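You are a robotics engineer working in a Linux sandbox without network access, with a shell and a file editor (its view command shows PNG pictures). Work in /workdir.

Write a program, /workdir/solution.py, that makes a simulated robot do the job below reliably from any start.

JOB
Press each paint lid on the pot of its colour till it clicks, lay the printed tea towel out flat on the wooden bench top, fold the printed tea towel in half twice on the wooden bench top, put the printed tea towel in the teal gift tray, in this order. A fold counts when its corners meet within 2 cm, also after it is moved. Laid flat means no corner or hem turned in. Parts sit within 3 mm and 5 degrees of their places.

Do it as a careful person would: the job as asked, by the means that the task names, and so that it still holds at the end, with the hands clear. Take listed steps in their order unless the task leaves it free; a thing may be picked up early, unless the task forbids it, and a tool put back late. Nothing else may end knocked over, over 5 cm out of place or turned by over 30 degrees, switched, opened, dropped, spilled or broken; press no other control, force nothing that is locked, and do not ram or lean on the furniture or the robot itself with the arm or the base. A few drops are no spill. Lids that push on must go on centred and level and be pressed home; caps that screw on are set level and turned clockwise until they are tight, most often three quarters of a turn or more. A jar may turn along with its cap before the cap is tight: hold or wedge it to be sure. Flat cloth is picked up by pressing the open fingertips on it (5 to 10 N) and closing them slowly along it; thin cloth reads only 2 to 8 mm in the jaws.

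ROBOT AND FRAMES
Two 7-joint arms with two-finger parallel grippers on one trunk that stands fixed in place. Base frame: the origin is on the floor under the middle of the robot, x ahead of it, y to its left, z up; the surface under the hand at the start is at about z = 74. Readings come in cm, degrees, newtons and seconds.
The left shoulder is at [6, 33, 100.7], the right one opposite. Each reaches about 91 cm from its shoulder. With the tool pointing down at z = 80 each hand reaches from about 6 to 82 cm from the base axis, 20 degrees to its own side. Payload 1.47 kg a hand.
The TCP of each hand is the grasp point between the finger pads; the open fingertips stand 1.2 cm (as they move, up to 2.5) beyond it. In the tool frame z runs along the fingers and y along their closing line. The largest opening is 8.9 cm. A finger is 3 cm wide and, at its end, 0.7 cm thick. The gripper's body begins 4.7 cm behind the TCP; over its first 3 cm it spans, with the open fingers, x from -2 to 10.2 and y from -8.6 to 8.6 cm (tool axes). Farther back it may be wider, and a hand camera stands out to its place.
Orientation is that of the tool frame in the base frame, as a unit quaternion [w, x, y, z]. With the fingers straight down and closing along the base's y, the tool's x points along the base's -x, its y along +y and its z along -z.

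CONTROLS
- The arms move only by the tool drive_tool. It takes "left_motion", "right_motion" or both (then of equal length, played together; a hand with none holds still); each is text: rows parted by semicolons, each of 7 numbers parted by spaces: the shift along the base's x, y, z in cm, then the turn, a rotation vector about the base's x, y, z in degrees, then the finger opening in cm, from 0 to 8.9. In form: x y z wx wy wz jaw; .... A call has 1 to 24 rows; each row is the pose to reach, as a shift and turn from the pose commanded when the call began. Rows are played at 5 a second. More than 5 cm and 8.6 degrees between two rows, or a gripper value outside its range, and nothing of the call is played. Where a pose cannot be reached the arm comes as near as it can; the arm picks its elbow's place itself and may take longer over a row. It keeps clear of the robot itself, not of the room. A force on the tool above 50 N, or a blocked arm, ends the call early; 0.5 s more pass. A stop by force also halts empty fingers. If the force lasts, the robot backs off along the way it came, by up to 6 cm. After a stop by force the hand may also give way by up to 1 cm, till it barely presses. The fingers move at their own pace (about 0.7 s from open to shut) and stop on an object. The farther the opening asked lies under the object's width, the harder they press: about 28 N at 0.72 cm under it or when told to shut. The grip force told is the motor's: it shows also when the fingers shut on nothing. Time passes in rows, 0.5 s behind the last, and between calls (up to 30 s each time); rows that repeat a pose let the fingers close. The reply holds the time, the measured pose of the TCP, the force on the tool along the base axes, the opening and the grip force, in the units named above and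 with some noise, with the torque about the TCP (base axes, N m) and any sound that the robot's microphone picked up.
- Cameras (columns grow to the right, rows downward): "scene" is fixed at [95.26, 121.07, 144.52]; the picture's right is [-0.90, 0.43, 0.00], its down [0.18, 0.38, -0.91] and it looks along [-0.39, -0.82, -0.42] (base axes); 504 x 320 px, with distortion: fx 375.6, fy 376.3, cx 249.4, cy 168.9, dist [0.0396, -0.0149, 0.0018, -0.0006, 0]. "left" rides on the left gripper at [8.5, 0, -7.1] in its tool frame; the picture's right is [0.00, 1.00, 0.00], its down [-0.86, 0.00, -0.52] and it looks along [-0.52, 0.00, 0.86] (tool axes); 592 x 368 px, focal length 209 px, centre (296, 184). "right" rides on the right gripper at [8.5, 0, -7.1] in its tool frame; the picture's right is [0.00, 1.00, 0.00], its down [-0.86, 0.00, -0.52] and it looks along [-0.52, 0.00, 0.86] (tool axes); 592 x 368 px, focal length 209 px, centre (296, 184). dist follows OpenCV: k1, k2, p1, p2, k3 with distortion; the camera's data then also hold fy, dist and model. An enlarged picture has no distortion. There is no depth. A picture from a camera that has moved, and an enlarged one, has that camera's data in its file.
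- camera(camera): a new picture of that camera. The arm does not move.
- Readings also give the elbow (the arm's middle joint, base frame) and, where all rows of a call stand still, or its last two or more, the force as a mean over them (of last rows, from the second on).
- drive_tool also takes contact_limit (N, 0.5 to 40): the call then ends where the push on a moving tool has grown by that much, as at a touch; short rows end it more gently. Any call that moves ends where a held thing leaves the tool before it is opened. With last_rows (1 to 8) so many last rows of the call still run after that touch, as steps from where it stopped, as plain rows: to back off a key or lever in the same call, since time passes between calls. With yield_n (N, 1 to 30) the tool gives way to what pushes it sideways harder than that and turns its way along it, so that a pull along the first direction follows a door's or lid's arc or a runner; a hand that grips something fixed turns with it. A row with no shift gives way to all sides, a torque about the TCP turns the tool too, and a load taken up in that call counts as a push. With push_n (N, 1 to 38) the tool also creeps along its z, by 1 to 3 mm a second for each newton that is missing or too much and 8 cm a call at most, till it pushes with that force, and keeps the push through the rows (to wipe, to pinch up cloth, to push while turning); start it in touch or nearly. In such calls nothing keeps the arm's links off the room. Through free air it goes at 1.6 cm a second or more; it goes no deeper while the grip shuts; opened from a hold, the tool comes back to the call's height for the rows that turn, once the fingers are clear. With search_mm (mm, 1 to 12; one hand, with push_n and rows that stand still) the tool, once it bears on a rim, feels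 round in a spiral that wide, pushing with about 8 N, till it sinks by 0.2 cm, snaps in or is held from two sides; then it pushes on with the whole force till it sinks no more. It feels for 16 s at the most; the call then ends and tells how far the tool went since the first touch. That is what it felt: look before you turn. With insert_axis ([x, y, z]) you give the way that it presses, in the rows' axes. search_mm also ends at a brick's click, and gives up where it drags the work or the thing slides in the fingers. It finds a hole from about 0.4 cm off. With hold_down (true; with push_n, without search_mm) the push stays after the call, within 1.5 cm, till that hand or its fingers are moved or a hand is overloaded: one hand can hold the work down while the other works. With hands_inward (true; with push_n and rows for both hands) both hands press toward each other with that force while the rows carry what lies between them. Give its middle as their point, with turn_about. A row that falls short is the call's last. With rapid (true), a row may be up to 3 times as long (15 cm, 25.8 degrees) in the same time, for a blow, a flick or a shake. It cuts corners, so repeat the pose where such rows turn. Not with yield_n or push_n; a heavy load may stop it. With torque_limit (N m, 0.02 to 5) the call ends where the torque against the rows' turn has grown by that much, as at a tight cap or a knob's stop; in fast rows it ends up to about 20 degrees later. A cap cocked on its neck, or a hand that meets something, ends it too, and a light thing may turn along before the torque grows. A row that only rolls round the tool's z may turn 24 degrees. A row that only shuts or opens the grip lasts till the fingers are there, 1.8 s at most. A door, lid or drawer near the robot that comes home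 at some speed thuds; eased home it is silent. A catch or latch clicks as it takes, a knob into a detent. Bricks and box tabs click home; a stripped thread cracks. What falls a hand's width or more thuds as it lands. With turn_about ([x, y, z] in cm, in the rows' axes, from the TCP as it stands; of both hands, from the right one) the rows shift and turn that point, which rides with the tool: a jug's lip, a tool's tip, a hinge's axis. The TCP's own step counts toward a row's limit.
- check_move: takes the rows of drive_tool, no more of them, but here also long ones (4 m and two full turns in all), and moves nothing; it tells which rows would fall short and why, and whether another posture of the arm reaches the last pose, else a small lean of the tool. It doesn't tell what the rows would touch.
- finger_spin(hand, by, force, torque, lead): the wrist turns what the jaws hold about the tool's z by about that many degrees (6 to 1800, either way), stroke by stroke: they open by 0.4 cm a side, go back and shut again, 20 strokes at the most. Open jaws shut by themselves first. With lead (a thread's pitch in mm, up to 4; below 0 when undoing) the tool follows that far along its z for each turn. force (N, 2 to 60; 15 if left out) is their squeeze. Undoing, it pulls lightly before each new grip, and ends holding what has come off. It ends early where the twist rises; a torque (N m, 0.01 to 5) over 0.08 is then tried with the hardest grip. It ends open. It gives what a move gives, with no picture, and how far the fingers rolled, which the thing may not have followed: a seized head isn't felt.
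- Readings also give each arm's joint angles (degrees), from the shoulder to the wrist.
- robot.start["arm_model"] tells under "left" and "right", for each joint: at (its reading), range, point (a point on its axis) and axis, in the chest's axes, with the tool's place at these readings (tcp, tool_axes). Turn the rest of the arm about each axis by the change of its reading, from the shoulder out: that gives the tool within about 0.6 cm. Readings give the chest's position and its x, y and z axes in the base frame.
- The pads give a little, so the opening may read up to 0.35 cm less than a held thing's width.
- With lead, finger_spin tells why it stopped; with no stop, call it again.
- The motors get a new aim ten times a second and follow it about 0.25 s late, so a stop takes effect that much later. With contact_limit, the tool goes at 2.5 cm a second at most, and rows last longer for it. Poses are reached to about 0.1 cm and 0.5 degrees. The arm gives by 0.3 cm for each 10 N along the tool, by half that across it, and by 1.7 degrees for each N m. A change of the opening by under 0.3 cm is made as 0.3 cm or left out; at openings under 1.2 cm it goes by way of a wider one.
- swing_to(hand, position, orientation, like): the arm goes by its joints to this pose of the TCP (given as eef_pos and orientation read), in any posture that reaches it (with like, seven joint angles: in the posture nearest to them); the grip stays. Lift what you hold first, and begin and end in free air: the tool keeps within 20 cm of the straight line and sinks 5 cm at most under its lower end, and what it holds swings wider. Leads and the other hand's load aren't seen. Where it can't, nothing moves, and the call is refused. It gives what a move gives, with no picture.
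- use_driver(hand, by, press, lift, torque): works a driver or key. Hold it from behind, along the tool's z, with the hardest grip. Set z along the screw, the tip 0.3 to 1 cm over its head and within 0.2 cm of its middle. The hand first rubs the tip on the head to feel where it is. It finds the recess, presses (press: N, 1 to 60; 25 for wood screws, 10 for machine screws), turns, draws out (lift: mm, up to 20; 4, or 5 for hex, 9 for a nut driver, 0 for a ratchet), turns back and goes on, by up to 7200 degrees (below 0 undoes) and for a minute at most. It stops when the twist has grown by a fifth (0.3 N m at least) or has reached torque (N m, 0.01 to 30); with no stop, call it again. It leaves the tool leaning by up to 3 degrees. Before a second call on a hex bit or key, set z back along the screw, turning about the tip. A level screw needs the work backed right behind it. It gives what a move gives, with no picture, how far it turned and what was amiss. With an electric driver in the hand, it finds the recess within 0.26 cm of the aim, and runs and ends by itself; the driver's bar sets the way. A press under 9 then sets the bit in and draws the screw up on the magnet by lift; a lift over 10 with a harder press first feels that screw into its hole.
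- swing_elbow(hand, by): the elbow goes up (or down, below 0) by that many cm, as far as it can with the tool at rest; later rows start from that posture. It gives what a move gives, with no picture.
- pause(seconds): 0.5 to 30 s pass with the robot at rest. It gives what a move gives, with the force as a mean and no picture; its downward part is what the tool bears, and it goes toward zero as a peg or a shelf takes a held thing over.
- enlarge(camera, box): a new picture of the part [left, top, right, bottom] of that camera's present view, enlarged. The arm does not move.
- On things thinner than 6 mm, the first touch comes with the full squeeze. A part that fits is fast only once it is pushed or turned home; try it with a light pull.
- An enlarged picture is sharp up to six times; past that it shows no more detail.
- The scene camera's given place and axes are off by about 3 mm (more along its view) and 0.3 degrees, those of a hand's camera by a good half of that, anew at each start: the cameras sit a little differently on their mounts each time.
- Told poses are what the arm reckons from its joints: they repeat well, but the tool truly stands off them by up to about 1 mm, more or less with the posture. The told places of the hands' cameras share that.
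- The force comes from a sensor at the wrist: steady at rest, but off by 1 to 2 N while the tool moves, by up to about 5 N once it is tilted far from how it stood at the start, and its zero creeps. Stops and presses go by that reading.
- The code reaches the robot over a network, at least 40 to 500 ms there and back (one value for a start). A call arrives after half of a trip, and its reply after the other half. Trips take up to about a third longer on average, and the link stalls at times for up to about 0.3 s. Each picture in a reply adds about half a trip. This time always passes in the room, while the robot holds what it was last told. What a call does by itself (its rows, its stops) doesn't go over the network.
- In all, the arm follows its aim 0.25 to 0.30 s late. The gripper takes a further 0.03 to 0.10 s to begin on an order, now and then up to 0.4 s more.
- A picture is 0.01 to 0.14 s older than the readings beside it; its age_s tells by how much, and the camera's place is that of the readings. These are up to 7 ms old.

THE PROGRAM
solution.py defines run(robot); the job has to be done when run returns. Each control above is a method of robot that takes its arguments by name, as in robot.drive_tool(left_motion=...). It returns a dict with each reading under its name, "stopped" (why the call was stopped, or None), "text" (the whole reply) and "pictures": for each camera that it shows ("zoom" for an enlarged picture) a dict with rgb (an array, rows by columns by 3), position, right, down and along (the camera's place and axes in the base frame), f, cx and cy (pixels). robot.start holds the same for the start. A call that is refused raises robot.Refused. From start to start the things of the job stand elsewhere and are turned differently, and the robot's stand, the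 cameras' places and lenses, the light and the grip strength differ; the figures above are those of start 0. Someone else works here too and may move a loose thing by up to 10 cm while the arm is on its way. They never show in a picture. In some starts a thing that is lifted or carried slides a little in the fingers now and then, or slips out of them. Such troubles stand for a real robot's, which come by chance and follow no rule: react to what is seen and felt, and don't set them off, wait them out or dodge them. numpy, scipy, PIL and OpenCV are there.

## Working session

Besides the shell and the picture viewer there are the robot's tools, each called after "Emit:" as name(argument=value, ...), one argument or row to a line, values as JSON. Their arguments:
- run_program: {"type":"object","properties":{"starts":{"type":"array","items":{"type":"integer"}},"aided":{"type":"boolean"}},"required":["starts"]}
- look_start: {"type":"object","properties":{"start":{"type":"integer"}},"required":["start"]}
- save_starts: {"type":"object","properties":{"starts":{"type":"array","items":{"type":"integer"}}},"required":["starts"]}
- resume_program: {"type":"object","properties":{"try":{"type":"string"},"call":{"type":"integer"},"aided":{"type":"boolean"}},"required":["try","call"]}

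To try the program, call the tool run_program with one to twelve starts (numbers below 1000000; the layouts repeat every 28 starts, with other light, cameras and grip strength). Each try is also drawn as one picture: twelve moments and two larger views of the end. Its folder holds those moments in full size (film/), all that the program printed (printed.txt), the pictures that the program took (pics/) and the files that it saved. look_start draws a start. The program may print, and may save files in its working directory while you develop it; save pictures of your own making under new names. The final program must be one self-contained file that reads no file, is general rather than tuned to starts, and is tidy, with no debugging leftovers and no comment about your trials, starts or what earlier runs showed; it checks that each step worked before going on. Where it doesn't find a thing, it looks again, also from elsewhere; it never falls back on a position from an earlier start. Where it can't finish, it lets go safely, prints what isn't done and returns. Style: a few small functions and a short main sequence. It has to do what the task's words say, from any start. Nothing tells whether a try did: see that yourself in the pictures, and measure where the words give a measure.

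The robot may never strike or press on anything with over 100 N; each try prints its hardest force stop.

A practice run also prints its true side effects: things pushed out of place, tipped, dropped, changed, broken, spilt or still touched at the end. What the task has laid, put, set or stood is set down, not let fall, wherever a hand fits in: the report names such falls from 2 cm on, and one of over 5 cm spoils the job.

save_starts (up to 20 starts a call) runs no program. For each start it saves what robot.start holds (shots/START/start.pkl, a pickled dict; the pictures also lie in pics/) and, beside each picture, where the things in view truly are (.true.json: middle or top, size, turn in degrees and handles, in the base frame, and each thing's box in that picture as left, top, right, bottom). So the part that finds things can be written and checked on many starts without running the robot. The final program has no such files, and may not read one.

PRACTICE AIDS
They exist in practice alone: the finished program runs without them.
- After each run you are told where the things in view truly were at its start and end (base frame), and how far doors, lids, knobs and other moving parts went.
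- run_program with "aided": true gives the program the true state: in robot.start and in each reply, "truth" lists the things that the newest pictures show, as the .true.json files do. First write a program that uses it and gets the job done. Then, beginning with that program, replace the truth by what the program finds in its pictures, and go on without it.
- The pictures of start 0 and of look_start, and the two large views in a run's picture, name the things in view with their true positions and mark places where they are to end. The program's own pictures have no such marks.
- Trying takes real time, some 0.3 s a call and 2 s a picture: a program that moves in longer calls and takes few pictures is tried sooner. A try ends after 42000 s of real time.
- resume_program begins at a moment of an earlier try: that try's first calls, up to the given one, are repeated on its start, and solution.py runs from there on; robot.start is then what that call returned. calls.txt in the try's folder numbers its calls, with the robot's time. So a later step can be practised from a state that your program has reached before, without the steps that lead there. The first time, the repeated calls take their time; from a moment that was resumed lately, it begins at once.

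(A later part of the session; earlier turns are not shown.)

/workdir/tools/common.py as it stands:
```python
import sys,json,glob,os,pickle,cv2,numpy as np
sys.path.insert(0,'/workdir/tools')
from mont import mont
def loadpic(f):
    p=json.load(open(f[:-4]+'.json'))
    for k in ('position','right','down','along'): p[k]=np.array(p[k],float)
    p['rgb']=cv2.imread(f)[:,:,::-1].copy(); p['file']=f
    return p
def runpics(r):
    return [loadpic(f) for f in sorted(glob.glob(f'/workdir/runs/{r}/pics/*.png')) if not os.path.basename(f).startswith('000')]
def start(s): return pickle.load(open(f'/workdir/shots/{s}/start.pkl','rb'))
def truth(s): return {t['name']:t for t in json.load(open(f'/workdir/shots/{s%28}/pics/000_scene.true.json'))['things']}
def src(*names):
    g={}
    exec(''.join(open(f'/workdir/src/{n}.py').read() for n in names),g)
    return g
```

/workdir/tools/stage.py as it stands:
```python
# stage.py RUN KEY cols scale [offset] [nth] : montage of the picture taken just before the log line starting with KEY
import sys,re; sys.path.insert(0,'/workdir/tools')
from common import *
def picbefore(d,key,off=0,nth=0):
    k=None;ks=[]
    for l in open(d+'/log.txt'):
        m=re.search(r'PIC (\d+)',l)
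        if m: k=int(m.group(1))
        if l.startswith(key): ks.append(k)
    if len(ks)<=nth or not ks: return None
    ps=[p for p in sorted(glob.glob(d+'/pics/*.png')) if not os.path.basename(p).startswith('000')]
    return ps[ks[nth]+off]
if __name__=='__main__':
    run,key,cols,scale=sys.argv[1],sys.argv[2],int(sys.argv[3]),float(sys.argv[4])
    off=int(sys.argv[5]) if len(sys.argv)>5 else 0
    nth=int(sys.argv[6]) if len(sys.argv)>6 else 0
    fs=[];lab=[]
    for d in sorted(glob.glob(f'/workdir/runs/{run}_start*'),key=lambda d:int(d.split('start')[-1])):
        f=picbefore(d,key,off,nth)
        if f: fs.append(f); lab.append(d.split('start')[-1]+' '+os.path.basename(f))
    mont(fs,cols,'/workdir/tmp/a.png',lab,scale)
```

```bash
cd /workdir; cat src/dev.py src/devcloth.py src/e9.py; cat src/lidsee.py src/lids.py; cat tools/mk.sh
```

```text
import os as _os, time as _time, json as _json, traceback as _tb
try:
    START = int(_os.getcwd().split("start")[-1].split("_")[0])
except ValueError:
    START = -1
TRUTH = {}
CAP = [4800]


def log(*a):
    a = [np.round(x, 2).tolist() if isinstance(x, (np.ndarray, float, np.floating)) else x for x in a]
    if START < 0:
        print(*a)
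        return
    with open("log.txt", "a") as f:
        print(*a, file=f)


class Spy:
    """Logs every call."""
    def __init__(self, robot):
        self._r = robot
        self.start = robot.start
        self.n = 0
        self.k = 0
        self.t0 = _time.time()
        TRUTH.update({t["name"]: t for t in robot.start.get("truth", [])})
        self.Refused = robot.Refused

    def __getattr__(self, name):
        f = getattr(self._r, name)

        def call(**kw):
            if _time.time() - self.t0 > CAP[0]:
                raise TimeoutError("cap")
            try:
                rep = f(**kw)
            except Exception as e:
                log("EXC", name, kw, repr(e))
                raise
            self.n += 1
            TRUTH.update({t["name"]: t for t in rep.get("truth", [])})
            head = "#%d [%.0f]" % (self.n, _time.time() - self.t0)
            if name in ("camera", "enlarge"):
                tw = {t["name"]: t for t in rep.get("truth", [])}.get("printed tea towel", {})
                log(head, "PIC", self.k, *kw.values(), tw.get("own_corners", ""), tw.get("lies_open", ""), tw.get("top_z", ""))
                if "truth" in rep:
                    _json.dump(rep["truth"], open("truth%03d.json" % self.k, "w"))
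                self.k += 1
            elif "time_s" in rep:
                b = Bot.__new__(Bot); b.state = rep
                hs = [h for h in HANDS if h + "_motion" in kw or kw.get("hand") == h]
                known = ("eef_pos", "orientation", "wrist_force", "ft_torque", "width", "finger_force", "joint angles", "elbow", "mean force", "joints allow")
                extra = [l for l in rep["text"].split("\n") if not l.startswith(("chest", "time_s", "stopped")) and not any(k in l.split(":")[0] for k in known)]
                log(head, "t=%.1f" % rep["time_s"], "" if name == "drive_tool" else name,
                    *["%s n=%d %s F%s w%.2f j7=%d |" % (h[0], kw.get(h + "_motion", "").count(";") + 1, np.round(b.pose(h), 2).tolist(), b.force(h).tolist(), b.width(h), rep[h + "_joint angles"][6]) for h in hs],
                    {k: v for k, v in kw.items() if "motion" not in k} or "", (rep["stopped"] or "")[:160], extra or "")
            return rep
        return call


V = {"beyond1": (-0.7, 0.5), "beyond2": 0.1, "along2": 0.4, "aside1": 0.3, "sweep": 4}


def TW():
    t = TRUTH.get("printed tea towel", {})
    if "own_corners" not in t:
        return ""
    c = np.array(t["own_corners"])
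    return "TW " + " ".join("(%.1f %.1f %.1f)" % (p[0], p[1], p[2] - 74) for p in c) + " xy %.1f xyz %.1f open %s top %.1f" % (
        norm((c[:, None] - c)[..., :2]).max(), norm(c[:, None] - c).max(), t.get("lies_open"), t["top_z"] - 74)


def DIST(p):
    return norm(np.array(TRUTH.get("printed tea towel", {}).get("own_corners", [[0, 0, 0]])) - p[:3]).round(1)


def zoom(bot, hands, tag):
    for h in hands:
        bot.look(h, (166, 130, 426, 292))
    log("Z_" + tag, *[bot.width(h) for h in hands])


def GOOD_ENOUGH(turn):
    return turn >= 3 and TRUTH.get("printed tea towel", {}).get("lies_open", 0) >= 0.93


def LATE(bot):
    if _time.time() - getattr(bot.robot, "t0", 1e18) > CAP[0] - 1500:
        raise TimeoutError("late")

STARTS = [412, 416, 417, 419, 421, 424, 427, 433, 440, 444, 445, 447]

def main(robot):
    bot = Bot(Spy(robot))
    k = STARTS.index(START) if START in STARTS else 0
    d = (1.8, 2.4)[k // 2 % 2]
    V.update(spine=Edge(0, -1, 4, Grip(270, 3.0, d), Grip(270, 3.0, d)), force=(10, 18)[k // 4 % 2 if k < 8 else (k + 1) % 2], sweep=(3, 6)[k % 2])
    V.update(double=Edge(0, -1, 2, Grip(270, (2.4, 2.8, 3.2)[k % 3], 2.0, 90), Grip(270, 2.8, 3.2)))
    log("VARIANT", V)
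    bench = Bench(bot)
    log("BENCH", bench.edge, bench.lane, TRUTH["wooden bench top"]["top"][0] - 40)
    try:
        pack_towel(bot, bench)
    except Setback as trouble:
        log("SETBACK", trouble, [f.name for f in _tb.extract_tb(trouble.__traceback__)][2:])
        let_go(bot, bench)


def run(robot):
    try:
        main(robot)
    except Exception:
        log(_tb.format_exc())


LID_RADIUS, LID_HEIGHT = 1.97, 1.2
RIM_INNER, RIM_OUTER, POT_TOP = 1.45, 1.71, TOP + 4.2
HUES = {"red": -1, "orange": 22, "yellow": 45, "green": 130, "blue": 224}
COLOURS = (*HUES, "black")
PAINT_AREA = (15, -100), (90, 15)


def hue_and_saturation(rgb):
    hsv = cv2.cvtColor(np.float32(rgb).reshape(-1, 1, 3) / 255, cv2.COLOR_RGB2HSV).reshape(np.shape(rgb))
    return hsv[..., 0], hsv[..., 1]


def colour_at(plan, i):
    """Names a round patch by its least glaring part."""
    rgb = plan.rgb[norm(plan.xy - plan.xy[i]) < 1.1]
    hue, saturation = hue_and_saturation(rgb[rgb.min(1) <= np.percentile(rgb.min(1), 35)].mean(0))
    name = min(HUES, key=lambda n: abs(nearest_turn(hue - HUES[n], 0)))
    return name if saturation > (0.16 if name == "green" else 0.27) else "black"


def spot_pots(pic):
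    """Open pots by colour: white rings, darker inside and outside."""
    plan = Plan(pic, POT_TOP, *PAINT_AREA, 0.15)
    white = np.log(cv2.GaussianBlur(plan.rgb.min(2), (0, 0), 0.7) + 20)
    inside, rim, outside = (plan.around(white, r) for r in (1.1, 1.6, 2.3))
    score = np.sort(np.sqrt(np.clip(rim - inside, 0, 0.5) * np.clip(rim - outside, 0, 0.5)), 0)[:10].mean(0)
    return {colour_at(plan, i): plan.xy[i] for i in plan.peaks(score, 0.23, 2)}


def spot_lids(pic):
    """Lids by colour: plain discs that stand out from wood."""
    plan = Plan(pic, TOP + LID_HEIGHT, *PAINT_AREA, 0.25)
    rgb = cv2.GaussianBlur(plan.rgb, (0, 0), 0.8)
    colour = lab(rgb) * np.float32([0.6, 1, 1])
    inside = plan.around(colour, 1.45)
    contrast = np.sort(norm(inside - plan.around(colour, 3.0)), 0)[1:5].mean(0)
    hue, saturation = hue_and_saturation(rgb)
    on_wood = plan.around(np.float32((hue < 50) & (saturation > 0.15)), 3.5).mean(0) > 0.35
    score = contrast / (norm(inside - colour).mean(0) + 4) * on_wood * ndi.binary_erosion(plan.seen, iterations=8)
    return {colour_at(plan, i): vec(*plan.xy[i], TOP + LID_HEIGHT) for i in plan.peaks(score, 1.8, 2)}


def round_edge(pic, image, discs, radius, near, far, step):
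    """Outward steps of the image along each disc's outline, which lies at height near on the camera's side and far on the other.

    A disc is x, y, z and the lean of its axis as in a pose."""
    axes = Rot.from_rotvec(np.c_[discs[:, 4], -discs[:, 3], 0 * discs[:, 3]], degrees=True).as_matrix()
    out = np.einsum("nij,jk->nki", axes[..., :2], toward(np.arange(0, 360, 7.5)))
    facing = np.einsum("nki,ni->nk", out, pic["position"] - discs[:, :3]) > radius
    middle = discs[:, None, :3] + np.where(facing, near, far)[..., None] * axes[:, None, :, 2]
    px = project(pic, middle + radius * out)
    way = px - project(pic, middle)
    way *= step / norm(way)[..., None]
    return sample(image, px + way) - sample(image, px - way)


def fit_disc(pic, image, rate, guess, spread):
    """Coarse to fine, from several tilts; returns the disc and how well its outline shows."""
    spread, scale = vec(*spread), pic["f"] / norm(guess[:3] - pic["position"])
    pitch = vec(0, 0, 0, *unit(pic["along"][:2])) * spread
    fits = []
    for disc in np.unique([guess - 1.5 * pitch, guess, guess + 1.5 * pitch], axis=0):
        for blur, shift, lean in ((0.2, 1, 0.2), (0.07, 0.35, 0.6), (0.035, 0.15, 0.3)):
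            soft, step = cv2.GaussianBlur(image, (0, 0), blur * scale), 1.2 * blur * scale
            disc = maximise(lambda d: rate(soft, d, step) - 0.002 * norm((d - guess) / (spread + 1e-6)) ** 2, disc, spread * [shift, shift, shift, lean, lean], 9, 160)
        fits.append((disc, rate(soft, disc[None], step)[0]))
    return max(fits, key=lambda fit: fit[1])


def fit_lid(pic, colour, guess, spread):
    def rate(image, discs, step):
        outline, face = (round_edge(pic, image, discs, LID_RADIUS, near, 0.56, step) for near in (-0.6, 0.56))
        return (np.arcsinh(-outline[..., 0] / 0.08) + 0.1 * np.arcsinh(abs(face[..., 1]) / 0.03)).mean(1) / 3
    image = np.dstack([tint(pic["rgb"], colour), np.log(np.float32(pic["rgb"]).mean(2) + 10)])
    return fit_disc(pic, image, rate, guess, spread)


def tint(rgb, colour):
    """How strongly each pixel shows this colour, whatever the shading."""
    rgb = np.float32(rgb) + 10
    if colour == "black":
        return -0.7 * np.log(rgb[..., 0]) - abs(rgb[..., 0] - rgb[..., 2]) / 150
    return rgb @ np.float32(np.cos(np.radians(HUES[colour] - vec(0, 120, 240)))) / rgb.mean(-1)


def fit_rim(pic, xy):
    def rate(image, discs, step):
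        inner, outer = (np.tanh(round_edge(pic, image, discs, r, 0, 0, step) / 50).mean(1) for r in (RIM_INNER, RIM_OUTER))
        return 0.25 * inner - 0.75 * outer
    return fit_disc(pic, np.float32(pic["rgb"].min(2)), rate, vec(*xy, POT_TOP, 0, 0), (0.6, 0.6, 0.2, 0, 0))


LID_HAND = "right"
PAINT_VIEWS = [pose((38, -46), 114, 340), pose((60, -46), 110, 180), pose((45, -68), 108, 250), pose((45, -25), 108, 250), pose((50, -55), 100, 100)]
CLOSE_UP = (176, 115, 416, 264)


class PaintSet:
    """Where the pots and the loose lids were last seen."""

    def __init__(self, bot):
        self.bot, self.pots, self.lids, self.shut = bot, {}, {}, set()
        self.views = itertools.cycle(PAINT_VIEWS)

    def survey(self, colours):
        for view in itertools.islice(self.views, len(PAINT_VIEWS)):
            self.bot.shift(LID_HAND, (0, 0, max(0, 88 - self.bot.pose(LID_HAND)[2])))
            self.bot.go(LID_HAND, reachable(LID_HAND, view))
            pic = self.bot.look(LID_HAND)
            open_pots = spot_pots(pic)
            self.pots.update(open_pots)
            for colour, lid in spot_lids(pic).items():
                raised = locate(pic, project(pic, lid), POT_TOP)
                if all(norm(raised[:2] - pot) > 2.5 for pot in self.pots.values()):
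                    self.lids[colour] = lid
                elif colour not in open_pots:
                    self.lids.setdefault(colour, raised)
            if all(c in self.pots and c in self.lids for c in colours):
                return True
        return False

    def yaw(self):
        """The hand's turn that closes the fingers along the rows of pots."""
        xy = np.array(list(self.pots.values()))
        gaps = [heading(a - b) for a, b in itertools.combinations(xy, 2) if norm(a - b) < 6.3]
        return np.median([nearest_turn(g, 180, 90) for g in gaps or [0]])


def upright(xy, z, yaw):
    return reachable(LID_HAND, pose(xy, z, yaw), 64.7)


def holds_lid(bot):
    return 3.7 < bot.width(LID_HAND) < 4.35


def finger_room(pic, lid):
    """The turn at which the fingers come down on the plainest ground."""
    plan = Plan(pic, lid[2] - LID_HEIGHT / 2, lid[:2] - 5, lid[:2] + 5, 0.2)
    offset, colour = plan.xy - lid[:2], lab(plan.rgb)
    ground = np.median(colour[abs(norm(offset) - 3.3) < 0.4], 0)

    def clutter(yaw):
        under = (abs(offset @ toward(yaw)) < 1.8) & (abs(abs(offset @ toward(yaw + 90)) - 3.5) < 0.65)
        return max(np.percentile(norm(colour[under] - ground), 95), 9) + abs(yaw - 180) / 30
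    return min(range(90, 271, 10), key=clutter)


def fetch_lid(bot, colour, near, yaw):
    bot.go(LID_HAND, upright(near, near[2] + 7.5, yaw), jaw=5.4)
    pic = bot.look(LID_HAND, CLOSE_UP)
    lid, quality = fit_lid(pic, colour, vec(*near, 0, 0), (0.7, 0.7, 0.5, 13, 13))
    log("LIDFIT", colour, lid, quality, TRUTH.get(colour + " paint lid"))
    if quality < 0.42:
        raise Setback("the lid is not where it was")
    yaw = finger_room(pic, lid) if norm(lid[3:]) < 9 else nearest_turn(heading(lid[3:]), 180, 180)
    bot.go(LID_HAND, upright(lid, lid[2] + 5, yaw))
    bot.go(LID_HAND, upright(lid, lid[2] - 0.9, yaw), step=0.45, contact_limit=3.5)
    depth = lid[2] - bot.pose(LID_HAND)[2]
    if depth > -0.1:
        bot.shift(LID_HAND, (0, 0, np.clip(depth - 0.35, 0.05, 0.5)))
        bot.fingers([LID_HAND], 0)
    if not holds_lid(bot):
        bot.fingers([LID_HAND], 5.4)
        raise Setback("the fingers did not get the lid")
    bot.go(LID_HAND, upright(lid, max(POT_TOP, lid[2]) + 2.5, yaw), step=3)


def seating_pose(bot, colour, paints):
    """Sees lid and pot in one picture; returns the pose that has the lid on the pot's neck."""
    for last in (False, True):
        bot.go(LID_HAND, upright(paints.pots[colour], POT_TOP + 7, paints.yaw()))
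        if not holds_lid(bot):
            raise Setback("the lid slipped out")
        pic, hand = bot.look(LID_HAND, CLOSE_UP), bot.pose(LID_HAND)
        rim, quality = fit_rim(pic, paints.pots[colour])
        paint = colour_at(Plan(pic, rim[2], rim[:2] - 1.2, rim[:2] + 1.2, 0.1), (12, 12))
        log("RIMFIT", colour, rim, quality, paint)
        if quality > 0.45 and paint in (colour, "black"):
            break
        if last or not paints.survey([colour]):
            raise Setback("the pot is not to be seen")
    paints.pots[colour] = rim[:2]
    lid, quality = fit_lid(pic, colour, vec(*advance(hand, -0.3)[:3], 0, 0), (0.3, 0.3, 0.3, 10, 10))
    log("INHAND", colour, lid - hand[[0, 1, 2, 4, 5]], quality, TRUTH.get(colour + " paint lid"))
    if quality < 0.35 or norm(lid[3:]) > 9:
        raise Setback("the lid sits askew in the fingers")
    goal = hand[:3] + rim[:3] - lid[:3]
    return upright(goal, goal[2] - 0.1, hand[3])


def set_lid(bot, goal):
    above = goal + vec(0, 0, 1.0, 0, 0, 0)
    bot.go(LID_HAND, goal + vec(0, 0, 2.5, 0, 0, 0), goal + vec(0, 0, 1.3, 0, 0, 0), above, step=2.5)
    bot.settle(LID_HAND, above)
    bot.go(LID_HAND, goal, step=0.1, contact_limit=3)
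    log("SET", bot.pose(LID_HAND) - goal)
    if bot.pose(LID_HAND)[2] > goal[2] + 0.35:
        bot.fingers([LID_HAND], 0, 0, push_n=6, search_mm=2.5)
    bot.fingers([LID_HAND], 4.7)
    bot.shift(LID_HAND, (0, 0, 2.5), step=1.3)


def press_lid(bot):
    """Presses with the shut fingertips, harder step by step and without side force, till the lid clicks."""
    bot.fingers([LID_HAND], 0)
    bot.go(LID_HAND, upright(bot.pose(LID_HAND), POT_TOP + 2.2, bot.pose(LID_HAND)[3]))
    zero = bot.force(LID_HAND)
    bot.shift(LID_HAND, (0, 0, -2), step=0.25, contact_limit=4)
    clicked = bot.heard("snap", "click")
    while not clicked and bot.force(LID_HAND)[2] < 40 and bot.pose(LID_HAND)[2] > POT_TOP:
        bot.shift(LID_HAND, (*(bot.force(LID_HAND) - zero)[:2] / 40, -0.3))
        clicked = bot.heard("snap", "click")
    bot.shift(LID_HAND, (0, 0, 4), step=2)
    return clicked


def lay_aside(bot, paints):
    """Sets the held lid down on bare bench, where it lies level."""
    spot = np.mean(list(paints.pots.values()), 0) + (-3, 17)
    while any(norm(spot - lid[:2]) < 8 for lid in paints.lids.values()):
        spot[1] += 2
    bot.go(LID_HAND, upright(spot, POT_TOP + 5, 180))
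    bot.go(LID_HAND, upright(spot, TOP, 180), step=0.45, contact_limit=5)
    bot.fingers([LID_HAND], 4.5, 5.4)


def shut_pot(bot, paints, colour, yaw):
    if not (colour in paints.pots and colour in paints.lids or paints.survey([colour])):
        raise Setback("lid or pot not found")
    fetch_lid(bot, colour, paints.lids[colour], yaw)
    set_lid(bot, seating_pose(bot, colour, paints))
    paints.lids[colour] = vec(*paints.pots[colour], POT_TOP)
    if press_lid(bot):
        paints.shut.add(colour)


def shut_pots(bot):
    """Returns the colours whose pots are still open."""
    paints = PaintSet(bot)
    paints.survey(COLOURS)
    for colour in sorted(COLOURS, key=lambda c: paints.pots.get(c, [99])[0]):
        for yaw in (180, 180, 260, 100, 220, 140):
            try:
                shut_pot(bot, paints, colour, yaw)
            except Setback as trouble:
                log("SETBACK", colour, trouble)
                paints.lids.pop(colour, None)
                if holds_lid(bot):
                    lay_aside(bot, paints)
            if colour in paints.shut:
                break
    return set(COLOURS) - paints.shut
#!/bin/sh
cd /workdir/src && cat base.py geom.py dev.py lidsee.py lids.py clothsee.py devcloth.py cloth.py $1.py > ../solution.py
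```

```bash
cd /workdir; cat tools/f3.py; cat tools/mv.py; cat tools/zm.py; cat tmp/edlib.py; ls runs; nproc; free -g; df -h . | tail -1
```

```text
# f3.py RUN [starts] : corners by layer (L1..L4) in the towel's frame (toward hems, toward open selvedge), per stage
import sys,re,glob,numpy as np
def tw(l): return np.array([list(map(float,t.split())) for t in re.findall(r'\(([-\d. ]+)\)',l.split('TW')[1].split('xy')[0])])
def f(v): return '('+' '.join('%4.1f'%x for x in v)+')'
run=sys.argv[1]; KEYS=tuple(sys.argv[3].split(',')) if len(sys.argv)>3 else ('LOOSE','SWEPT','HUNG')
for d in sorted(glob.glob(f'/workdir/runs/{run}_start*'),key=lambda d:int(d.split('start')[1])):
    if len(sys.argv)>2 and sys.argv[2]!='-' and d.split('start')[1] not in sys.argv[2].split(','): continue
    L=open(d+'/log.txt').read().split('\n')
    var=[l for l in L if l.startswith('VARIANT')]
    print('==',d.split('start')[1],[l for l in L if l.startswith('TAG')][:1],re.findall(r'\[(\d+)\]',[l for l in L if l.startswith('#')][-1])[0],'s')
    o=None; tray=False; pend=[]
    for i,l in enumerate(L):
        if l.startswith('VIEW_flat'):
            o=None; tray=False; pend=[]
            if l.split()[2]=='True':
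                c=tw(l); m=c.mean(0); o=[int(np.argmax((c-m)[:,:2]@v)) for v in ((1,-1),(-1,-1),(-1,1),(1,1))]
                pend=['flat%s z'%l.split()[1]+f(c[o,2])]
        if o is None: continue
        if l.startswith('HELD'): pend.append('%s%s/%s'%(l.split()[1][0],*l.split()[2:4]))
        if l.startswith(('SETBACK','Traceback','CHECK')): print('   ',*pend,l[:150]); pend=[]
        if l.startswith('HUNG'): tray=True
        if l.startswith(KEYS) and 'TW (' in l:
            c=tw(l)[o]; D=np.linalg.norm((c[:,None]-c)[...,:2],axis=-1)
            if D[0,3]>25 and D[1,2]>25:
                print('   ',*pend,'F1 R'+f((c[0]-c[1])[:2]*(1,-1))+' L'+f((c[3]-c[2])[:2])+' z'+f(c[:,2])); pend=[]
            else:
                r=c-np.r_[c[:,:2].mean(0),0.4*tray]; r=r[:,[1,0,2]] if tray else r*(1,-1,1)
                if l.startswith('HUNG'): r[:,2]-=r[:,2].min()
                print('    %-6s'%l.split()[0],' '.join(f(p) for p in r),'xy %.1f 3d %.1f'%(D.max(),np.linalg.norm(c[:,None]-c,axis=-1).max()),*pend); pend=[]
# mv.py RUN start:KEY[:off[:nth]],... cols scale [z] [x0 y0 x1 y1]: plan views with masks, corners, truth
import sys; sys.path.insert(0,'/workdir/tools')
from stage import *
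G=src('base','geom','dev','clothsee')
def edge_of(d):
    for l in open(d+'/log.txt'):
        if l.startswith('BENCH'): return float(l.split()[3])
    return 22.3
def truth_of(f):
    d=os.path.dirname(os.path.dirname(f))
    ps=[p for p in sorted(glob.glob(d+'/pics/*.png')) if not os.path.basename(p).startswith('000')]
    t=d+'/truth%03d.json'%ps.index(f)
    return {x['name']:x for x in json.load(open(t))} if os.path.exists(t) else {}
def draw(f,z=74.2,area=((12,-55),(100,45)),edge=None,cell=0.2):
    d=os.path.dirname(os.path.dirname(f))
    pic=loadpic(f); S=G['Scene'](pic,z,((max(area[0][0],edge or edge_of(d)),area[0][1]),area[1]),cell)
    im=np.uint8(S.rgb[:,:,::-1]).copy()
    P=lambda xy:tuple(int(round(v)) for v in ((np.array(xy[:2])-S.low)/S.cell)[::-1])
    cs,_=cv2.findContours(np.uint8(S.cloth),cv2.RETR_LIST,cv2.CHAIN_APPROX_NONE); cv2.drawContours(im,cs,-1,(0,255,0),1)
    try:
        for c in S.corners(1):
            col=(0,0,255) if c.flaw<.25 else (0,160,255)
            cv2.line(im,P(c.xy),P(c.xy+c.long*6),col,1); cv2.line(im,P(c.xy),P(c.xy+c.short*3),col,1)
    except Exception as e: print(e)
    for c in truth_of(f).get('printed tea towel',{}).get('own_corners',[]): cv2.circle(im,P(c),3,(255,0,255),1)
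    return im[::-1,::-1].copy()
if __name__=='__main__':
    run,keys,cols,scale=sys.argv[1:5]
    z=float(sys.argv[5]) if len(sys.argv)>5 else 74.2
    area=((12,-55),(100,45)) if len(sys.argv)<7 else np.array(list(map(float,sys.argv[6:10]))).reshape(2,2)
    ims=[];lab=[]
    for k in keys.split(','):
        a=k.split(':'); d=f'/workdir/runs/{run}_start{a[0]}' if run!='-' else glob.glob(f'/workdir/runs/{a[0]}_*')[0]
        f=picbefore(d,a[1],*map(int,a[2:]))
        if f: ims.append(draw(f,z,area)); lab.append(k)
    mont(ims,int(cols),'/workdir/tmp/a.png',lab,float(scale))
# zm.py RUN starts KEY:off:nth,... scale : rows = starts
import sys; sys.path.insert(0,'/workdir/tools')
from stage import *
run,starts,keys,scale=sys.argv[1:5]
ims=[];lab=[]
for s in starts.split(','):
    for k in keys.split(','):
        a=k.split(':'); f=picbefore(f'/workdir/runs/{run}_start{s}',a[0],*map(int,a[1:]))
        im=cv2.imread(f) if f else np.zeros((368,592,3),np.uint8)
        im=cv2.resize(im,(592,368))
        if len(sys.argv)>5:
            l,t,r,b=map(int,sys.argv[5].split(',')); im=im[t:b,l:r]
        ims.append(im); lab.append(s+' '+k)
mont(ims,len(keys.split(',')),'/workdir/tmp/a.png',lab,float(scale))
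import re
p='/workdir/src/cloth.py'; s=open(p).read()
def sub(a,b):
    global s
    assert s.count(a)==1,(s.count(a),a); s=s.replace(a,b)
def block(a,b,new):
    global s
    i=s.index(a); j=s.index(b,i) if b else len(s); s=s[:i]+new+s[j:]
003_start0
004_start0
004_start3
004_start5
005_start0
005_start12
005_start13
005_start15
005_start17
005_start18
005_start20
005_start21
005_start25
005_start3
005_start5
005_start8
006_start0
006_start12
006_start13
006_start15
006_start17
006_start18
006_start20
006_start21
006_start25
006_start3
006_start5
006_start8
007_start0
007_start11
007_start15
007_start18
007_start2
007_start20
007_start22
007_start23
007_start25
007_start27
007_start7
007_start9
008_start35
008_start39
008_start46
008_start48
008_start50
008_start51
008_start53
009_start10
009_start12
009_start15
009_start5
010_start0
010_start1
010_start13
010_start18
010_start20
010_start21
010_start22
010_start24
010_start25
010_start27
010_start4
010_start7
011_start15
011_start18
011_start2
011_start25
011_start5
011_start7
012_start1
012_start13
012_start18
012_start2
012_start20
012_start24
012_start25
012_start27
012_start32
012_start4
012_start53
012_start7
013_start1
013_start13
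013_start18
013_start2
013_start20
013_start24
013_start25
013_start27
013_start32
013_start4
013_start53
013_start7
014_start24
015_start24
016_start24
017_start24
018_start24
019_start24
020_start24
021_start23
021_start30
021_start41
021_start43
021_start52
021_start55
021_start57
021_start60
021_start63
021_start74
021_start76
021_start81
022_start102
022_start104
022_start107
022_start108
022_start109
022_start111
022_start85
022_start86
022_start88
022_start91
022_start97
022_start99
023_start107
024_start107
025_start113
025_start116
025_start119
025_start125
025_start132
025_start136
025_start137
025_start139
025_start141
025_start144
025_start160
025_start165
026_start111
027_start111
028_start111
029_start169
029_start172
029_start175
029_start181
029_start188
029_start192
029_start193
029_start195
029_start197
029_start200
029_start216
029_start221
030_start225
030_start228
030_start231
030_start237
030_start244
030_start248
030_start249
030_start251
030_start256
030_start272
030_start276
030_start279
031_start13
031_start20
031_start25
031_start7
032_start18
032_start19
032_start27
033_start25
033_start27
034_start281
034_start284
034_start287
034_start293
034_start300
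034_start304
034_start305
034_start307
034_start309
034_start312
034_start315
034_start321
035_start13
035_start27
035_start7
036_start13
037_start328
037_start332
037_start333
037_start335
037_start337
037_start340
037_start343
037_start349
037_start356
037_start360
037_start361
037_start363
038_start365
038_start368
038_start371
038_start377
038_start384
038_start388
038_start389
038_start391
038_start393
038_start396
038_start399
038_start405
039_start412
039_start416
039_start417
039_start419
039_start421
039_start424
039_start427
039_start433
039_start440
039_start444
039_start445
039_start447
2
               total        used        free      shared  buff/cache   available
Mem:               3           0           3           0           0           3
Swap:              0           0           0
/dev/vda        252G  2.5G   79G   3% /
```

```bash
cd /workdir; python tools/f3.py 039; cat tools/stage.py; cat tmp/v6.py
```

```text
== 412 [] 1279 s
    flat3 z( 0.2  0.1  0.1  1.6) T0.24/0.24 F1 R( 3.4  0.9) L( 0.0  0.9) z( 0.3  1.4  1.4  1.5)
    SETBACK the towel is not to be seen ['finish', 'fold_across', 'turn_over', 'take_edge', 'ends_below', 'ends', 'corner', 'points']
== 416 [] 1688 s
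    flat4 z( 1.0  0.1  0.6  1.5) T0.23/0.23 F1 R( 1.3 -0.2) L(-0.4  1.0) z( 0.1  2.1  1.3  1.1)
    LOOSE  ( 1.1 -0.2  0.1) ( 0.6  0.2  0.3) ( 0.9  0.1  0.3) (-2.7  0.1  5.0) xy 3.8 3d 6.2 T0.23/0.36
    SWEPT  ( 0.9 -0.7  0.1) ( 0.4 -0.2  0.5) ( 0.5  1.0  0.3) (-1.6 -0.2  1.8) xy 2.5 3d 3.0
    SWEPT  ( 0.5 -0.4  0.1) ( 0.0 -0.0  0.5) ( 0.4  1.3  0.1) (-1.0 -0.8  1.5) xy 2.5 3d 2.8
    HUNG   (-1.8 -0.5  0.0) (-1.6  0.4  0.8) ( 1.6  0.2  0.3) ( 1.8 -0.2  2.2) xy 3.5 3d 4.1 F0.23/0.21 F0.29/0.36 T0.65/0.29
    LOOSE  (-2.0 -0.3  0.1) (-1.7 -0.7  0.2) ( 1.6  1.2  0.4) ( 2.1 -0.2  0.1) xy 4.1 3d 4.1
    SWEPT  (-2.2 -0.3  0.4) (-2.1 -0.7  0.5) ( 1.4  0.4  0.1) ( 2.9  0.5  0.1) xy 5.2 3d 5.2
== 417 [] 1484 s
    flat4 z( 0.1  0.1  1.2  0.1) SETBACK a hand fell short ['fold_along', 'turn_over', 'take_edge', 'close_on', 'stroke', 'carry']
== 419 [] 1891 s
    flat3 z( 1.2  1.4  1.3  0.3) F0.2/0.15 T0.2/0.32 F1 R( 0.2 -0.4) L(-0.9  1.0) z( 0.9  1.0  0.3  0.1)
    LOOSE  ( 1.5 -1.1  0.3) ( 1.1 -0.4  0.3) (-0.9  0.8  1.5) (-1.8  0.6  1.5) xy 3.7 3d 3.9 T0.41/0.24
    SWEPT  ( 1.5 -1.0  0.4) ( 1.3 -0.2  0.4) (-1.2  0.2  2.8) (-1.7  1.0  1.3) xy 3.8 3d 3.9
    SWEPT  ( 1.6 -0.8  0.4) ( 1.3 -0.1  0.4) (-1.2  0.1  2.8) (-1.8  0.8  1.3) xy 3.8 3d 3.9
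    HUNG   ( 0.9 -2.1  2.9) ( 1.0 -0.5  3.9) (-0.7  0.9  0.0) (-1.0  1.8  3.5) xy 4.3 3d 4.5 F0.24/0.24 T0.36/0.2
    LOOSE  ( 0.8 -0.9  0.4) ( 0.6 -1.2  0.5) (-0.2  2.4  2.0) (-1.1 -0.1  1.2) xy 3.7 3d 4.0
    SWEPT  ( 0.5 -0.6  0.2) ( 0.5 -0.9  0.4) (-0.1  1.2  2.4) (-0.8  0.3  1.6) xy 2.2 3d 3.0
== 421 [] 1391 s
    flat2 z( 0.1  0.6  0.1  1.9) T0.23/0.23 F1 R( 1.3 -0.8) L( 0.4 -0.3) z( 0.6  1.6  1.2  1.5)
    LOOSE  ( 0.8 -0.8  0.7) ( 0.3 -0.1  0.7) (-0.6  0.4  0.4) (-0.5  0.4  0.6) xy 1.8 3d 1.9 T0.3/0.42
    SWEPT  ( 0.4  0.0  0.4) (-0.2  0.7  0.5) ( 0.1 -1.3  1.1) (-0.4  0.5  0.6) xy 2.0 3d 2.1
    SWEPT  ( 0.3  0.3  0.4) (-0.3  1.0  0.5) (-0.0 -1.2  0.9) ( 0.2 -0.1  0.7) xy 2.2 3d 2.3
    HUNG   (-0.4 -1.2  0.3) (-0.6  0.4  0.0) ( 0.3  0.2  1.0) ( 0.6  0.7  2.9) xy 2.1 3d 3.4 F0.0/0.34 F0.23/0.3 T0.34/0.23
    LOOSE  (-0.2  0.3  0.2) (-0.5  0.6  0.3) ( 0.2  0.2  0.3) ( 0.4 -1.2  1.1) xy 2.0 3d 2.2
    SWEPT  (-0.3  0.0  0.1) (-0.6  0.2  0.2) ( 0.2  0.0  0.1) ( 0.8 -0.3  0.5) xy 1.5 3d 1.5
== 424 [] 1435 s
    flat2 z( 1.5  0.1  1.1  1.6) T0.2/0.28 F1 R( 1.2 -0.0) L( 0.1  0.5) z( 1.3  1.9  0.4  0.2)
    LOOSE  ( 1.2 -0.4  1.1) ( 0.9 -0.5  1.1) (-0.9  0.4  0.6) (-1.2  0.5  1.0) xy 2.7 3d 2.7 F1.04/0.28 T0.31/1.09
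    SWEPT  ( 0.3 -0.1  0.2) (-0.2  0.0  0.3) ( 0.8  0.0  1.3) (-0.8  0.0  1.1) xy 1.6 3d 1.6
    SWEPT  ( 0.1 -0.0  0.2) (-0.2  0.1  0.4) ( 0.8  0.2  1.2) (-0.7 -0.3  1.2) xy 1.5 3d 1.5
    HUNG   ( 0.0 -0.6  0.1) (-0.3 -0.4  0.0) ( 0.3  0.3  0.1) (-0.1  0.6  1.7) xy 1.2 3d 2.0 T0.53/0.25
    LOOSE  ( 0.4 -0.2  0.5) (-0.4  0.3  0.5) ( 0.4  0.6  1.1) (-0.4 -0.8  1.4) xy 1.6 3d 1.6
    SWEPT  ( 0.2 -0.2  0.2) (-0.6  0.1  0.4) ( 0.2  0.1  1.0) ( 0.1  0.1  1.7) xy 0.9 3d 1.5
== 427 [] 2131 s
    flat4 z( 0.1  0.7  1.2  1.7) T0.2/0.23 F1 R( 0.1  1.2) L( 6.3  1.0) z( 0.1  3.8  1.4  1.6)
    LOOSE  ( 1.2  0.1  0.1) ( 3.4 -1.6  0.8) (-6.8  0.8  0.5) ( 2.2  0.6  0.9) xy 10.5 3d 10.5 T0.16/0.39
    SWEPT  (-1.6  1.1  0.1) ( 1.0 -0.2  0.1) (-4.4  1.6  0.4) ( 5.1 -2.5  0.5) xy 10.3 3d 10.3
    SWEPT  (-2.2  1.1  0.1) ( 0.6  0.2  0.1) (-4.3  1.0  0.4) ( 6.1 -2.2  0.6) xy 10.9 3d 10.9
    HUNG   (-2.6 -1.1  0.3) (-0.8  0.2  0.0) (-2.4  0.3  0.1) ( 5.8  0.7  2.8) xy 8.6 3d 8.9 F0.27/0.55 T0.35/0.39
    LOOSE  (-1.9  0.3  0.1) (-0.6  0.4  0.2) (-2.6  0.5  0.3) ( 5.1 -1.2  1.5) xy 7.8 3d 7.9
    SWEPT  (-1.9  0.1  0.1) (-0.4  0.3  0.2) (-2.5  0.4  0.3) ( 4.9 -0.7  2.0) xy 7.5 3d 7.7
== 433 [] 2115 s
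    flat6 z( 1.6  1.3  1.0  1.5) F0.15/0.23 T0.27/0.23 F1 R( 0.8  0.5) L( 0.0  0.5) z( 1.0  0.7  0.9  1.5)
    LOOSE  ( 1.2 -0.3  0.3) ( 0.5 -0.2  0.4) (-1.4 -0.3  0.7) (-0.4  0.9  0.9) xy 2.6 3d 2.6 T0.3/0.34
    SWEPT  (-0.9  0.3  0.1) (-1.4  0.5  0.2) ( 1.0 -0.8  0.8) ( 1.2 -0.1  0.5) xy 2.7 3d 2.8
    SWEPT  (-1.2  0.6  0.2) (-1.7  0.8  0.2) ( 0.9 -0.4  0.4) ( 1.8 -1.2  0.2) xy 4.0 3d 4.0
    HUNG   (-1.4 -1.1  0.0) (-1.1 -1.0  0.3) ( 0.9  0.9  1.0) ( 1.5  1.1  1.9) xy 3.6 3d 4.1 T0.34/0.34
    LOOSE  (-1.4  0.3  0.1) (-1.4  0.3  0.3) ( 1.1 -0.1  0.6) ( 1.7 -0.6  0.8) xy 3.2 3d 3.3
    SWEPT  (-1.7 -0.0  0.1) (-1.7 -0.1  0.2) ( 1.3  0.1  0.1) ( 2.0  0.2  0.1) xy 3.7 3d 3.7
== 440 [] 1346 s
    flat2 z( 0.1  1.8  0.3  1.6) T0.23/0.23 F1 R( 0.8 -0.4) L(-0.3  1.0) z( 0.1  0.2  1.4  1.3)
    LOOSE  ( 0.7 -0.4  0.1) (-0.1  0.3  0.1) ( 0.2 -0.8  0.8) (-1.0  0.8  1.0) xy 2.1 3d 2.3 T0.29/0.29
    SWEPT  ( 0.3 -0.2  0.1) (-0.5  0.8  0.1) ( 0.3 -0.7  0.5) (-0.1  0.1  0.8) xy 1.6 3d 1.7
    SWEPT  (-0.1  0.1  0.1) (-0.9  1.0  0.1) (-0.1 -0.2  0.5) ( 1.1 -0.9  0.1) xy 2.8 3d 2.8
    F0.23/0.29 F0.23/0.36 F0.29/0.4 SETBACK the fingers did not get the whole edge ['finish', 'put_in_tray', 'take_edge']
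== 444 [] 927 s
    flat2 z( 0.1  0.1  0.1  1.6) T0.23/0.23 F1 R( 2.3 -0.8) L( 3.8  1.4) z( 0.1  1.7  0.5  1.7)
    LOOSE  ( 3.8  0.4  0.1) ( 2.9  1.1  1.1) (-8.9 -2.2  0.5) ( 2.1  0.6  0.7) xy 13.0 3d 13.0 F0.15/0.3 T0.19/0.23
    SETBACK stopped in row 4 (right hand): the force on the tool passed its limit at 83 N (the readings are from after the stop); the commanded pose is no
== 445 [] 2063 s
    flat5 z( 0.9  0.1  1.2  1.9) T0.32/0.29 F1 R( 0.9 -0.0) L( 0.8  2.5) z( 0.1  0.7  2.9  1.5)
    LOOSE  (-0.1  0.2  0.1) ( 0.9 -0.2  1.5) ( 0.3 -1.5  2.5) (-1.2  1.5  1.1) xy 3.4 3d 3.6 T0.25/0.29
    SWEPT  (-1.4  0.8  0.1) ( 0.4 -0.3  1.3) ( 0.4 -0.8  1.6) ( 0.6  0.2  2.0) xy 2.4 3d 2.8
    SWEPT  (-3.6  1.8  0.1) (-1.4  1.0  0.1) ( 2.2 -1.9  0.3) ( 2.7 -1.0  0.3) xy 6.9 3d 6.9
    HUNG   (-3.6 -1.6  0.0) (-1.4 -0.2  0.3) ( 2.4  0.9  2.7) ( 2.7  0.8  3.8) xy 6.7 3d 7.7 T0.36/0.4
    LOOSE  (-3.0  1.2  0.1) (-0.6  1.1  0.1) ( 1.9 -1.4  2.7) ( 1.8 -0.9  3.0) xy 5.5 3d 6.0
    SWEPT  (-2.8  0.5  0.1) (-0.5  0.4  0.1) ( 1.7 -0.9  3.4) ( 1.7  0.0  3.4) xy 4.7 3d 5.8
== 447 [] 1319 s
    flat2 z( 1.5  0.1  1.1  1.8) T0.2/0.24 F1 R( 1.3 -0.5) L( 1.0  0.9) z( 1.4  2.1  0.5  1.3)
    LOOSE  ( 1.2 -1.0  1.2) ( 1.2 -0.2  1.7) (-1.5  0.2  1.4) (-0.9  1.1  1.9) xy 3.0 3d 3.1 T0.41/0.28
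    SWEPT  ( 0.1 -0.7  0.7) ( 0.2 -0.0  1.1) (-0.0  0.3  1.1) (-0.2  0.4  1.2) xy 1.1 3d 1.2
    SWEPT  (-0.0 -0.2  0.7) ( 0.1  0.4  1.1) (-0.2  0.7  1.2) ( 0.2 -1.0  1.3) xy 1.7 3d 1.7
    HUNG   (-0.7 -1.6  0.2) ( 0.1  0.6  0.0) (-0.2  0.6  0.3) ( 0.8  0.4  3.1) xy 2.5 3d 3.8 F0.28/0.36 T0.36/1.04
    LOOSE  ( 0.0  0.2  0.8) ( 0.0  0.8  1.9) (-0.5  0.7  2.0) ( 0.3 -1.7  1.2) xy 2.5 3d 2.7
    SWEPT  (-1.2 -0.3  1.2) (-0.8 -0.3  2.5) ( 0.4  0.4  3.9) ( 1.5  0.3  3.3) xy 2.8 3d 3.5
# stage.py RUN KEY cols scale [offset] [nth] : montage of the picture taken just before the log line starting with KEY
import sys,re; sys.path.insert(0,'/workdir/tools')
from common import *
def picbefore(d,key,off=0,nth=0):
    k=None;ks=[]
    for l in open(d+'/log.txt'):
        m=re.search(r'PIC (\d+)',l)
        if m: k=int(m.group(1))
        if l.startswith(key): ks.append(k)
    if len(ks)<=nth or not ks: return None
    ps=[p for p in sorted(glob.glob(d+'/pics/*.png')) if not os.path.basename(p).startswith('000')]
    return ps[ks[nth]+off]
if __name__=='__main__':
    run,key,cols,scale=sys.argv[1],sys.argv[2],int(sys.argv[3]),float(sys.argv[4])
    off=int(sys.argv[5]) if len(sys.argv)>5 else 0
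    nth=int(sys.argv[6]) if len(sys.argv)>6 else 0
    fs=[];lab=[]
    for d in sorted(glob.glob(f'/workdir/runs/{run}_start*'),key=lambda d:int(d.split('start')[-1])):
        f=picbefore(d,key,off,nth)
        if f: fs.append(f); lab.append(d.split('start')[-1]+' '+os.path.basename(f))
    mont(fs,cols,'/workdir/tmp/a.png',lab,scale)
import sys; sys.path.insert(0,'/workdir/tools'); sys.path.insert(0,'/workdir/tmp')
from v2 import *
for d in sorted(glob.glob('/workdir/runs/039_start*')+glob.glob('/workdir/runs/038_start*')):
    for cam in ('left','right'):
        rows=[]
        for f in sorted(glob.glob(d+f'/pics/*_{cam}.png'))[1:]:
            try: R=regions(f)
            except Exception: continue
            if not R: continue
            pic,P,cl,wd=R
            if cl.sum()<300 or wd.sum()<300: continue
            r,g,b=G['shades'](P.rgb); R_,G_,B_=G['shades'](pic['rgb'][358:,240:352])
            w=np.array([np.median((r-g)[wd]),np.median((g-b)[wd])]); c=np.array([np.median((r-g)[cl]),np.median((g-b)[cl])]); k=np.array([np.median(R_-G_),np.median(G_-B_)])
            rows.append([*w,*(w-k),*(w-c),np.median(G_)])
        a=np.array(rows)
        if len(a): print(d[-3:],cam[0],'%2d'%len(a),'wood',np.median(a[:,:2],0).round(2),'wood-body',np.median(a[:,2:4],0).round(2),'range',np.percentile(a[:,2:4].sum(1),[0,100]).round(2),'wood-cloth',np.median(a[:,4:6],0).round(2),np.percentile(a[:,6],[0,100]).round(1))
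```

```bash
cd /workdir; for d in runs/038_start* runs/037_start*; do echo "== $d"; grep -E "^(VIEW_flat|SETBACK|FETCHED|TIP|EARS|COMBED|HUNG|END |NOTE|Traceback)" $d/log.txt | awk '{k=$1; if(k=="VIEW_flat") printf "\n V%s:%s/%s/%.2f", $2,substr($3,1,1),$4,$5; else if(k=="TIP") printf " T%.0f",$3; else if(k=="SETBACK") printf " [%s %s %s %s %s %s]",$2,$3,$4,$5,$6,$7; else if(k=="NOTE") printf " %s",$2; else printf " %s",substr(k,1,1)}' | tr -d '\n' | cut -c1-900; echo; done
```

```text
== runs/038_start365
 V0:F/None/0.30 F T56 E U33.3/0.3/-0.01 C V1:F/None/1.00 T56 E U33.3/-0.1/0.00 C V2:F/None/0.87 T55 E U30.9/5.4/-0.01 C V3:T/90/1.03 U30.9/2.1/-0.01 C V4:T/90/1.06 H E

== runs/038_start368
 V0:F/None/0.36 F T52 E U33.3/5.4/0.06 C V1:F/90/1.02 U30.9/2.8/0.00 C V2:T/90/1.07 H E

== runs/038_start371
 V0:F/None/0.35 F T53 E E [the fingers did not get the] V1:F/None/0.35 T52 E U27.3/5.0/-0.10 C V2:F/90/1.03 U30.9/0.9/0.00 C V3:T/90/1.05 [stopped in row 9 (right hand):]

== runs/038_start377
 V0:F/None/0.23 F T54 E U29.8/6.2/0.13 C V1:F/90/0.91 [a hand fell short ['spread', 'take_edge',] V2:F/False/0.92 T44 E [stopped in row 12 (left hand):] V3:F/None/0.18 T39 T55 T55 E U33.3/5.7/0.06 C V4:F/90/1.02 U30.9/4.7/0.01 C V5:T/90/1.06 H E

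== runs/038_start384
 V0:F/None/0.24 F T51 E U27.4/6.5/-0.15 C V1:F/90/1.03 U30.9/1.6/0.00 C V2:T/90/1.05 [the towel is not to be]

== runs/038_start388
 V0:F/None/0.24 F T52 E U30.4/8.2/-0.09 C V1:F/90/0.79 U31.2/6.7/0.01 C V2:T/90/1.06 [the towel is not to be]

== runs/038_start389
 V0:F/None/0.33 F T50 E U33.3/2.8/-0.03 C V1:T/90/1.05 U30.9/2.5/0.01 C V2:T/90/1.06 [stopped in row 4 (right hand):]

== runs/038_start391
 V0:F/None/0.28 F T51 E E U31.2/8.1/0.19 C V1:F/90/0.93 U30.9/1.0/0.00 C V2:T/90/1.06 [stopped in row 4 (right hand):]

== runs/038_start393
 V0:F/None/0.20 F T52 E E [the fingers did not get the] V1:F/None/0.43 T51 E U29.2/7.0/0.20 C V2:F/90/0.78 U25.5/9.7/0.02 C V3:F/90/0.90 U27.6/9.3/0.00 C V4:T/90/1.06 [the fingers did not get the]

== runs/038_start396
 V0:F/None/0.24 F T53 T53 E U33.3/8.0/-0.03 C V1:F/90/1.03 U30.9/5.3/0.00 C V2:T/90/1.08 [the fingers did not get the]

== runs/038_start399
 V0:F/None/0.22 F T47 E U32.1/7.8/-0.02 C V1:F/90/0.99 U30.9/0.1/0.01 C V2:T/90/1.03 H E

== runs/038_start405
 V0:F/None/0.22 F T42 E U30.9/5.2/0.07 C V1:F/90/0.75 U25.5/19.8/0.03 C V2:F/90/0.85 U26.7/11.1/-0.01 C V3:T/90/1.04 [the fingers did not get the]

== runs/037_start328
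 V0:F/None/0.25 F T51 E U31.7/5.7/0.07 C V1:F/90/0.92 U30.9/5.2/0.00 C V2:T/90/1.07 [the towel is not to be]

== runs/037_start332
 V0:F/None/0.39 F T40 T43 E [the fingers did not get the] V0:F/None/0.25 T43 E U25.5/16.8/-0.26 C V1:F/90/0.86 U30.9/8.6/0.00 C V2:T/90/1.06 H E

== runs/037_start333
 V0:F/None/0.33 F T49 E U30.1/8.0/0.15 C V1:F/None/0.33 T47 E [the fingers did not get the] V0:F/None/0.32 T43 E [the fingers did not get the] V0:F/None/0.33 T51 E [the fingers did not get the] V0:F/None/0.36 T45 E [the fingers did not get the] V0:F/None/0.28 T

== runs/037_start335
 V0:F/None/0.22 F T53 T52 E U32.1/5.6/0.03 C V1:F/90/0.82 U30.9/6.5/0.01 C V2:T/90/1.04 H E

== runs/037_start337
 V0:F/None/0.23 F T57 E U33.3/10.3/0.06 C V1:F/90/0.90 U30.9/2.9/0.01 C V2:T/90/1.05 [the towel is not to be]

== runs/037_start340
 V0:F/None/0.26 F T55 E U32.1/5.3/-0.10 C V1:T/90/1.04 U30.9/2.8/0.01 C V2:T/90/1.06 [the towel is not to be]

== runs/037_start343
 V0:F/None/0.32 F T54 E [the fingers did not get the] V0:F/None/0.30 T49 E U25.5/25.5/-0.44 C V1:F/90/0.90 U28.2/7.1/0.01 C V2:T/90/1.07 H E

== runs/037_start349
 V0:F/None/0.22 F T54 E U30.9/5.5/-0.15 C V1:T/90/1.04 U30.9/1.3/-0.01 C V2:T/90/1.06 [the towel is not to be]

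== runs/037_start356
 V0:F/None/0.25 F T49 T48 E U30.0/7.0/0.03 C V1:F/90/0.89 U28.5/5.1/-0.01 C V2:T/90/1.05 H E

== runs/037_start360
 V0:F/None/0.37 F T47 E [the fingers did not get the] V0:F/None/0.39 T54 E U33.3/11.3/-0.10 C V1:F/90/1.05 U30.9/9.0/0.00 C V2:F/90/1.04 U30.9/5.1/0.01 C V3:T/90/1.06 H E

== runs/037_start361
 V0:F/None/0.31 F T34 T42 T40 [no two opposite corners found ['take_diagonal']] V0:F/None/0.29 T46 E U28.0/4.0/-0.10 C V1:F/90/0.67 [the edge is out of shape] V0:F/90/0.67 [the edge is out of shape] V0:F/90/0.67 [the edge is out of shape] V0:F/90/0.67 [the edge is out of shape] T

== runs/037_start363
 V0:F/None/0.32 F T53 E U33.3/2.7/-0.02 C V1:F/90/1.01 U30.9/3.4/0.00 C V2:T/90/1.07 H E
```

```bash
cd /workdir; grep -h -B0 "^PINS" runs/039_start{421,424,447,440,433}/log.txt | head -70
```

```text
PINS [0.3, 0.59] [1.2, 0.63]
--
PINS [1.0, 0.52] [5.0, 0.53]
--
PINS [2.7, 0.47] [10.7, 0.49]
--
PINS [0.4, 0.52] [2.6, 0.55]
--
PINS [0.3, 0.43] [7.6, 0.48]
--
PINS [2.1, 0.34] [11.6, 0.46]
--
PINS [1.2, 0.43] [1.3, 0.46]
--
PINS [3.2, 0.38] [4.2, 0.42]
--
PINS [2.7, 0.39] [8.7, 0.42]
--
PINS [1.4, 0.5] [1.3, 0.52]
--
PINS [4.7, 0.41] [3.4, 0.35]
--
PINS [6.3, 0.39] [9.5, 0.31]
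--
PINS [2.1, 0.4] [1.0, 0.46]
--
PINS [3.6, 0.37] [4.1, 0.36]
--
PINS [5.4, 0.35] [9.1, 0.3]
--
PINS [0.2, 0.47] [2.4, 0.51]
--
PINS [4.2, 0.35] [6.8, 0.46]
--
PINS [8.9, 0.32] [10.3, 0.43]
--
PINS [3.5, 0.36] [10.3, 0.43]
--
PINS [9.6, 0.32] [10.2, 0.43]
--
PINS [3.3, 0.37] [12.5, 0.39]
--
PINS [6.3, 0.34] [10.6, 0.4]
--
PINS [0.0, 0.61] [2.8, 0.64]
--
PINS [2.7, 0.5] [7.4, 0.59]
--
PINS [4.6, 0.49] [11.0, 0.59]
--
PINS [0.0, 0.73] [1.2, 0.5]
--
PINS [0.6, 0.47] [0.5, 0.22]
--
PINS [3.0, 0.36] [4.0, 0.11]
--
PINS [4.8, 0.31] [9.2, 0.07]
--
PINS [0.3, 0.45] [3.6, 0.51]
--
PINS [3.7, 0.34] [6.7, 0.48]
--
PINS [7.2, 0.31] [9.9, 0.47]
--
PINS [3.0, 0.42] [4.3, 0.51]
--
PINS [3.0, 0.42] [10.3, 0.45]
--
PINS [-0.2, 0.46] [5.9, 0.63]
--
```

```bash
cd /workdir; python tools/zm.py 039 412,427,444,421,445 "Z_down:-1:0,Z_loose:-1:0,Z_down:0:0,Z_loose:0:0" 0.7
```

```text
(no output)
```

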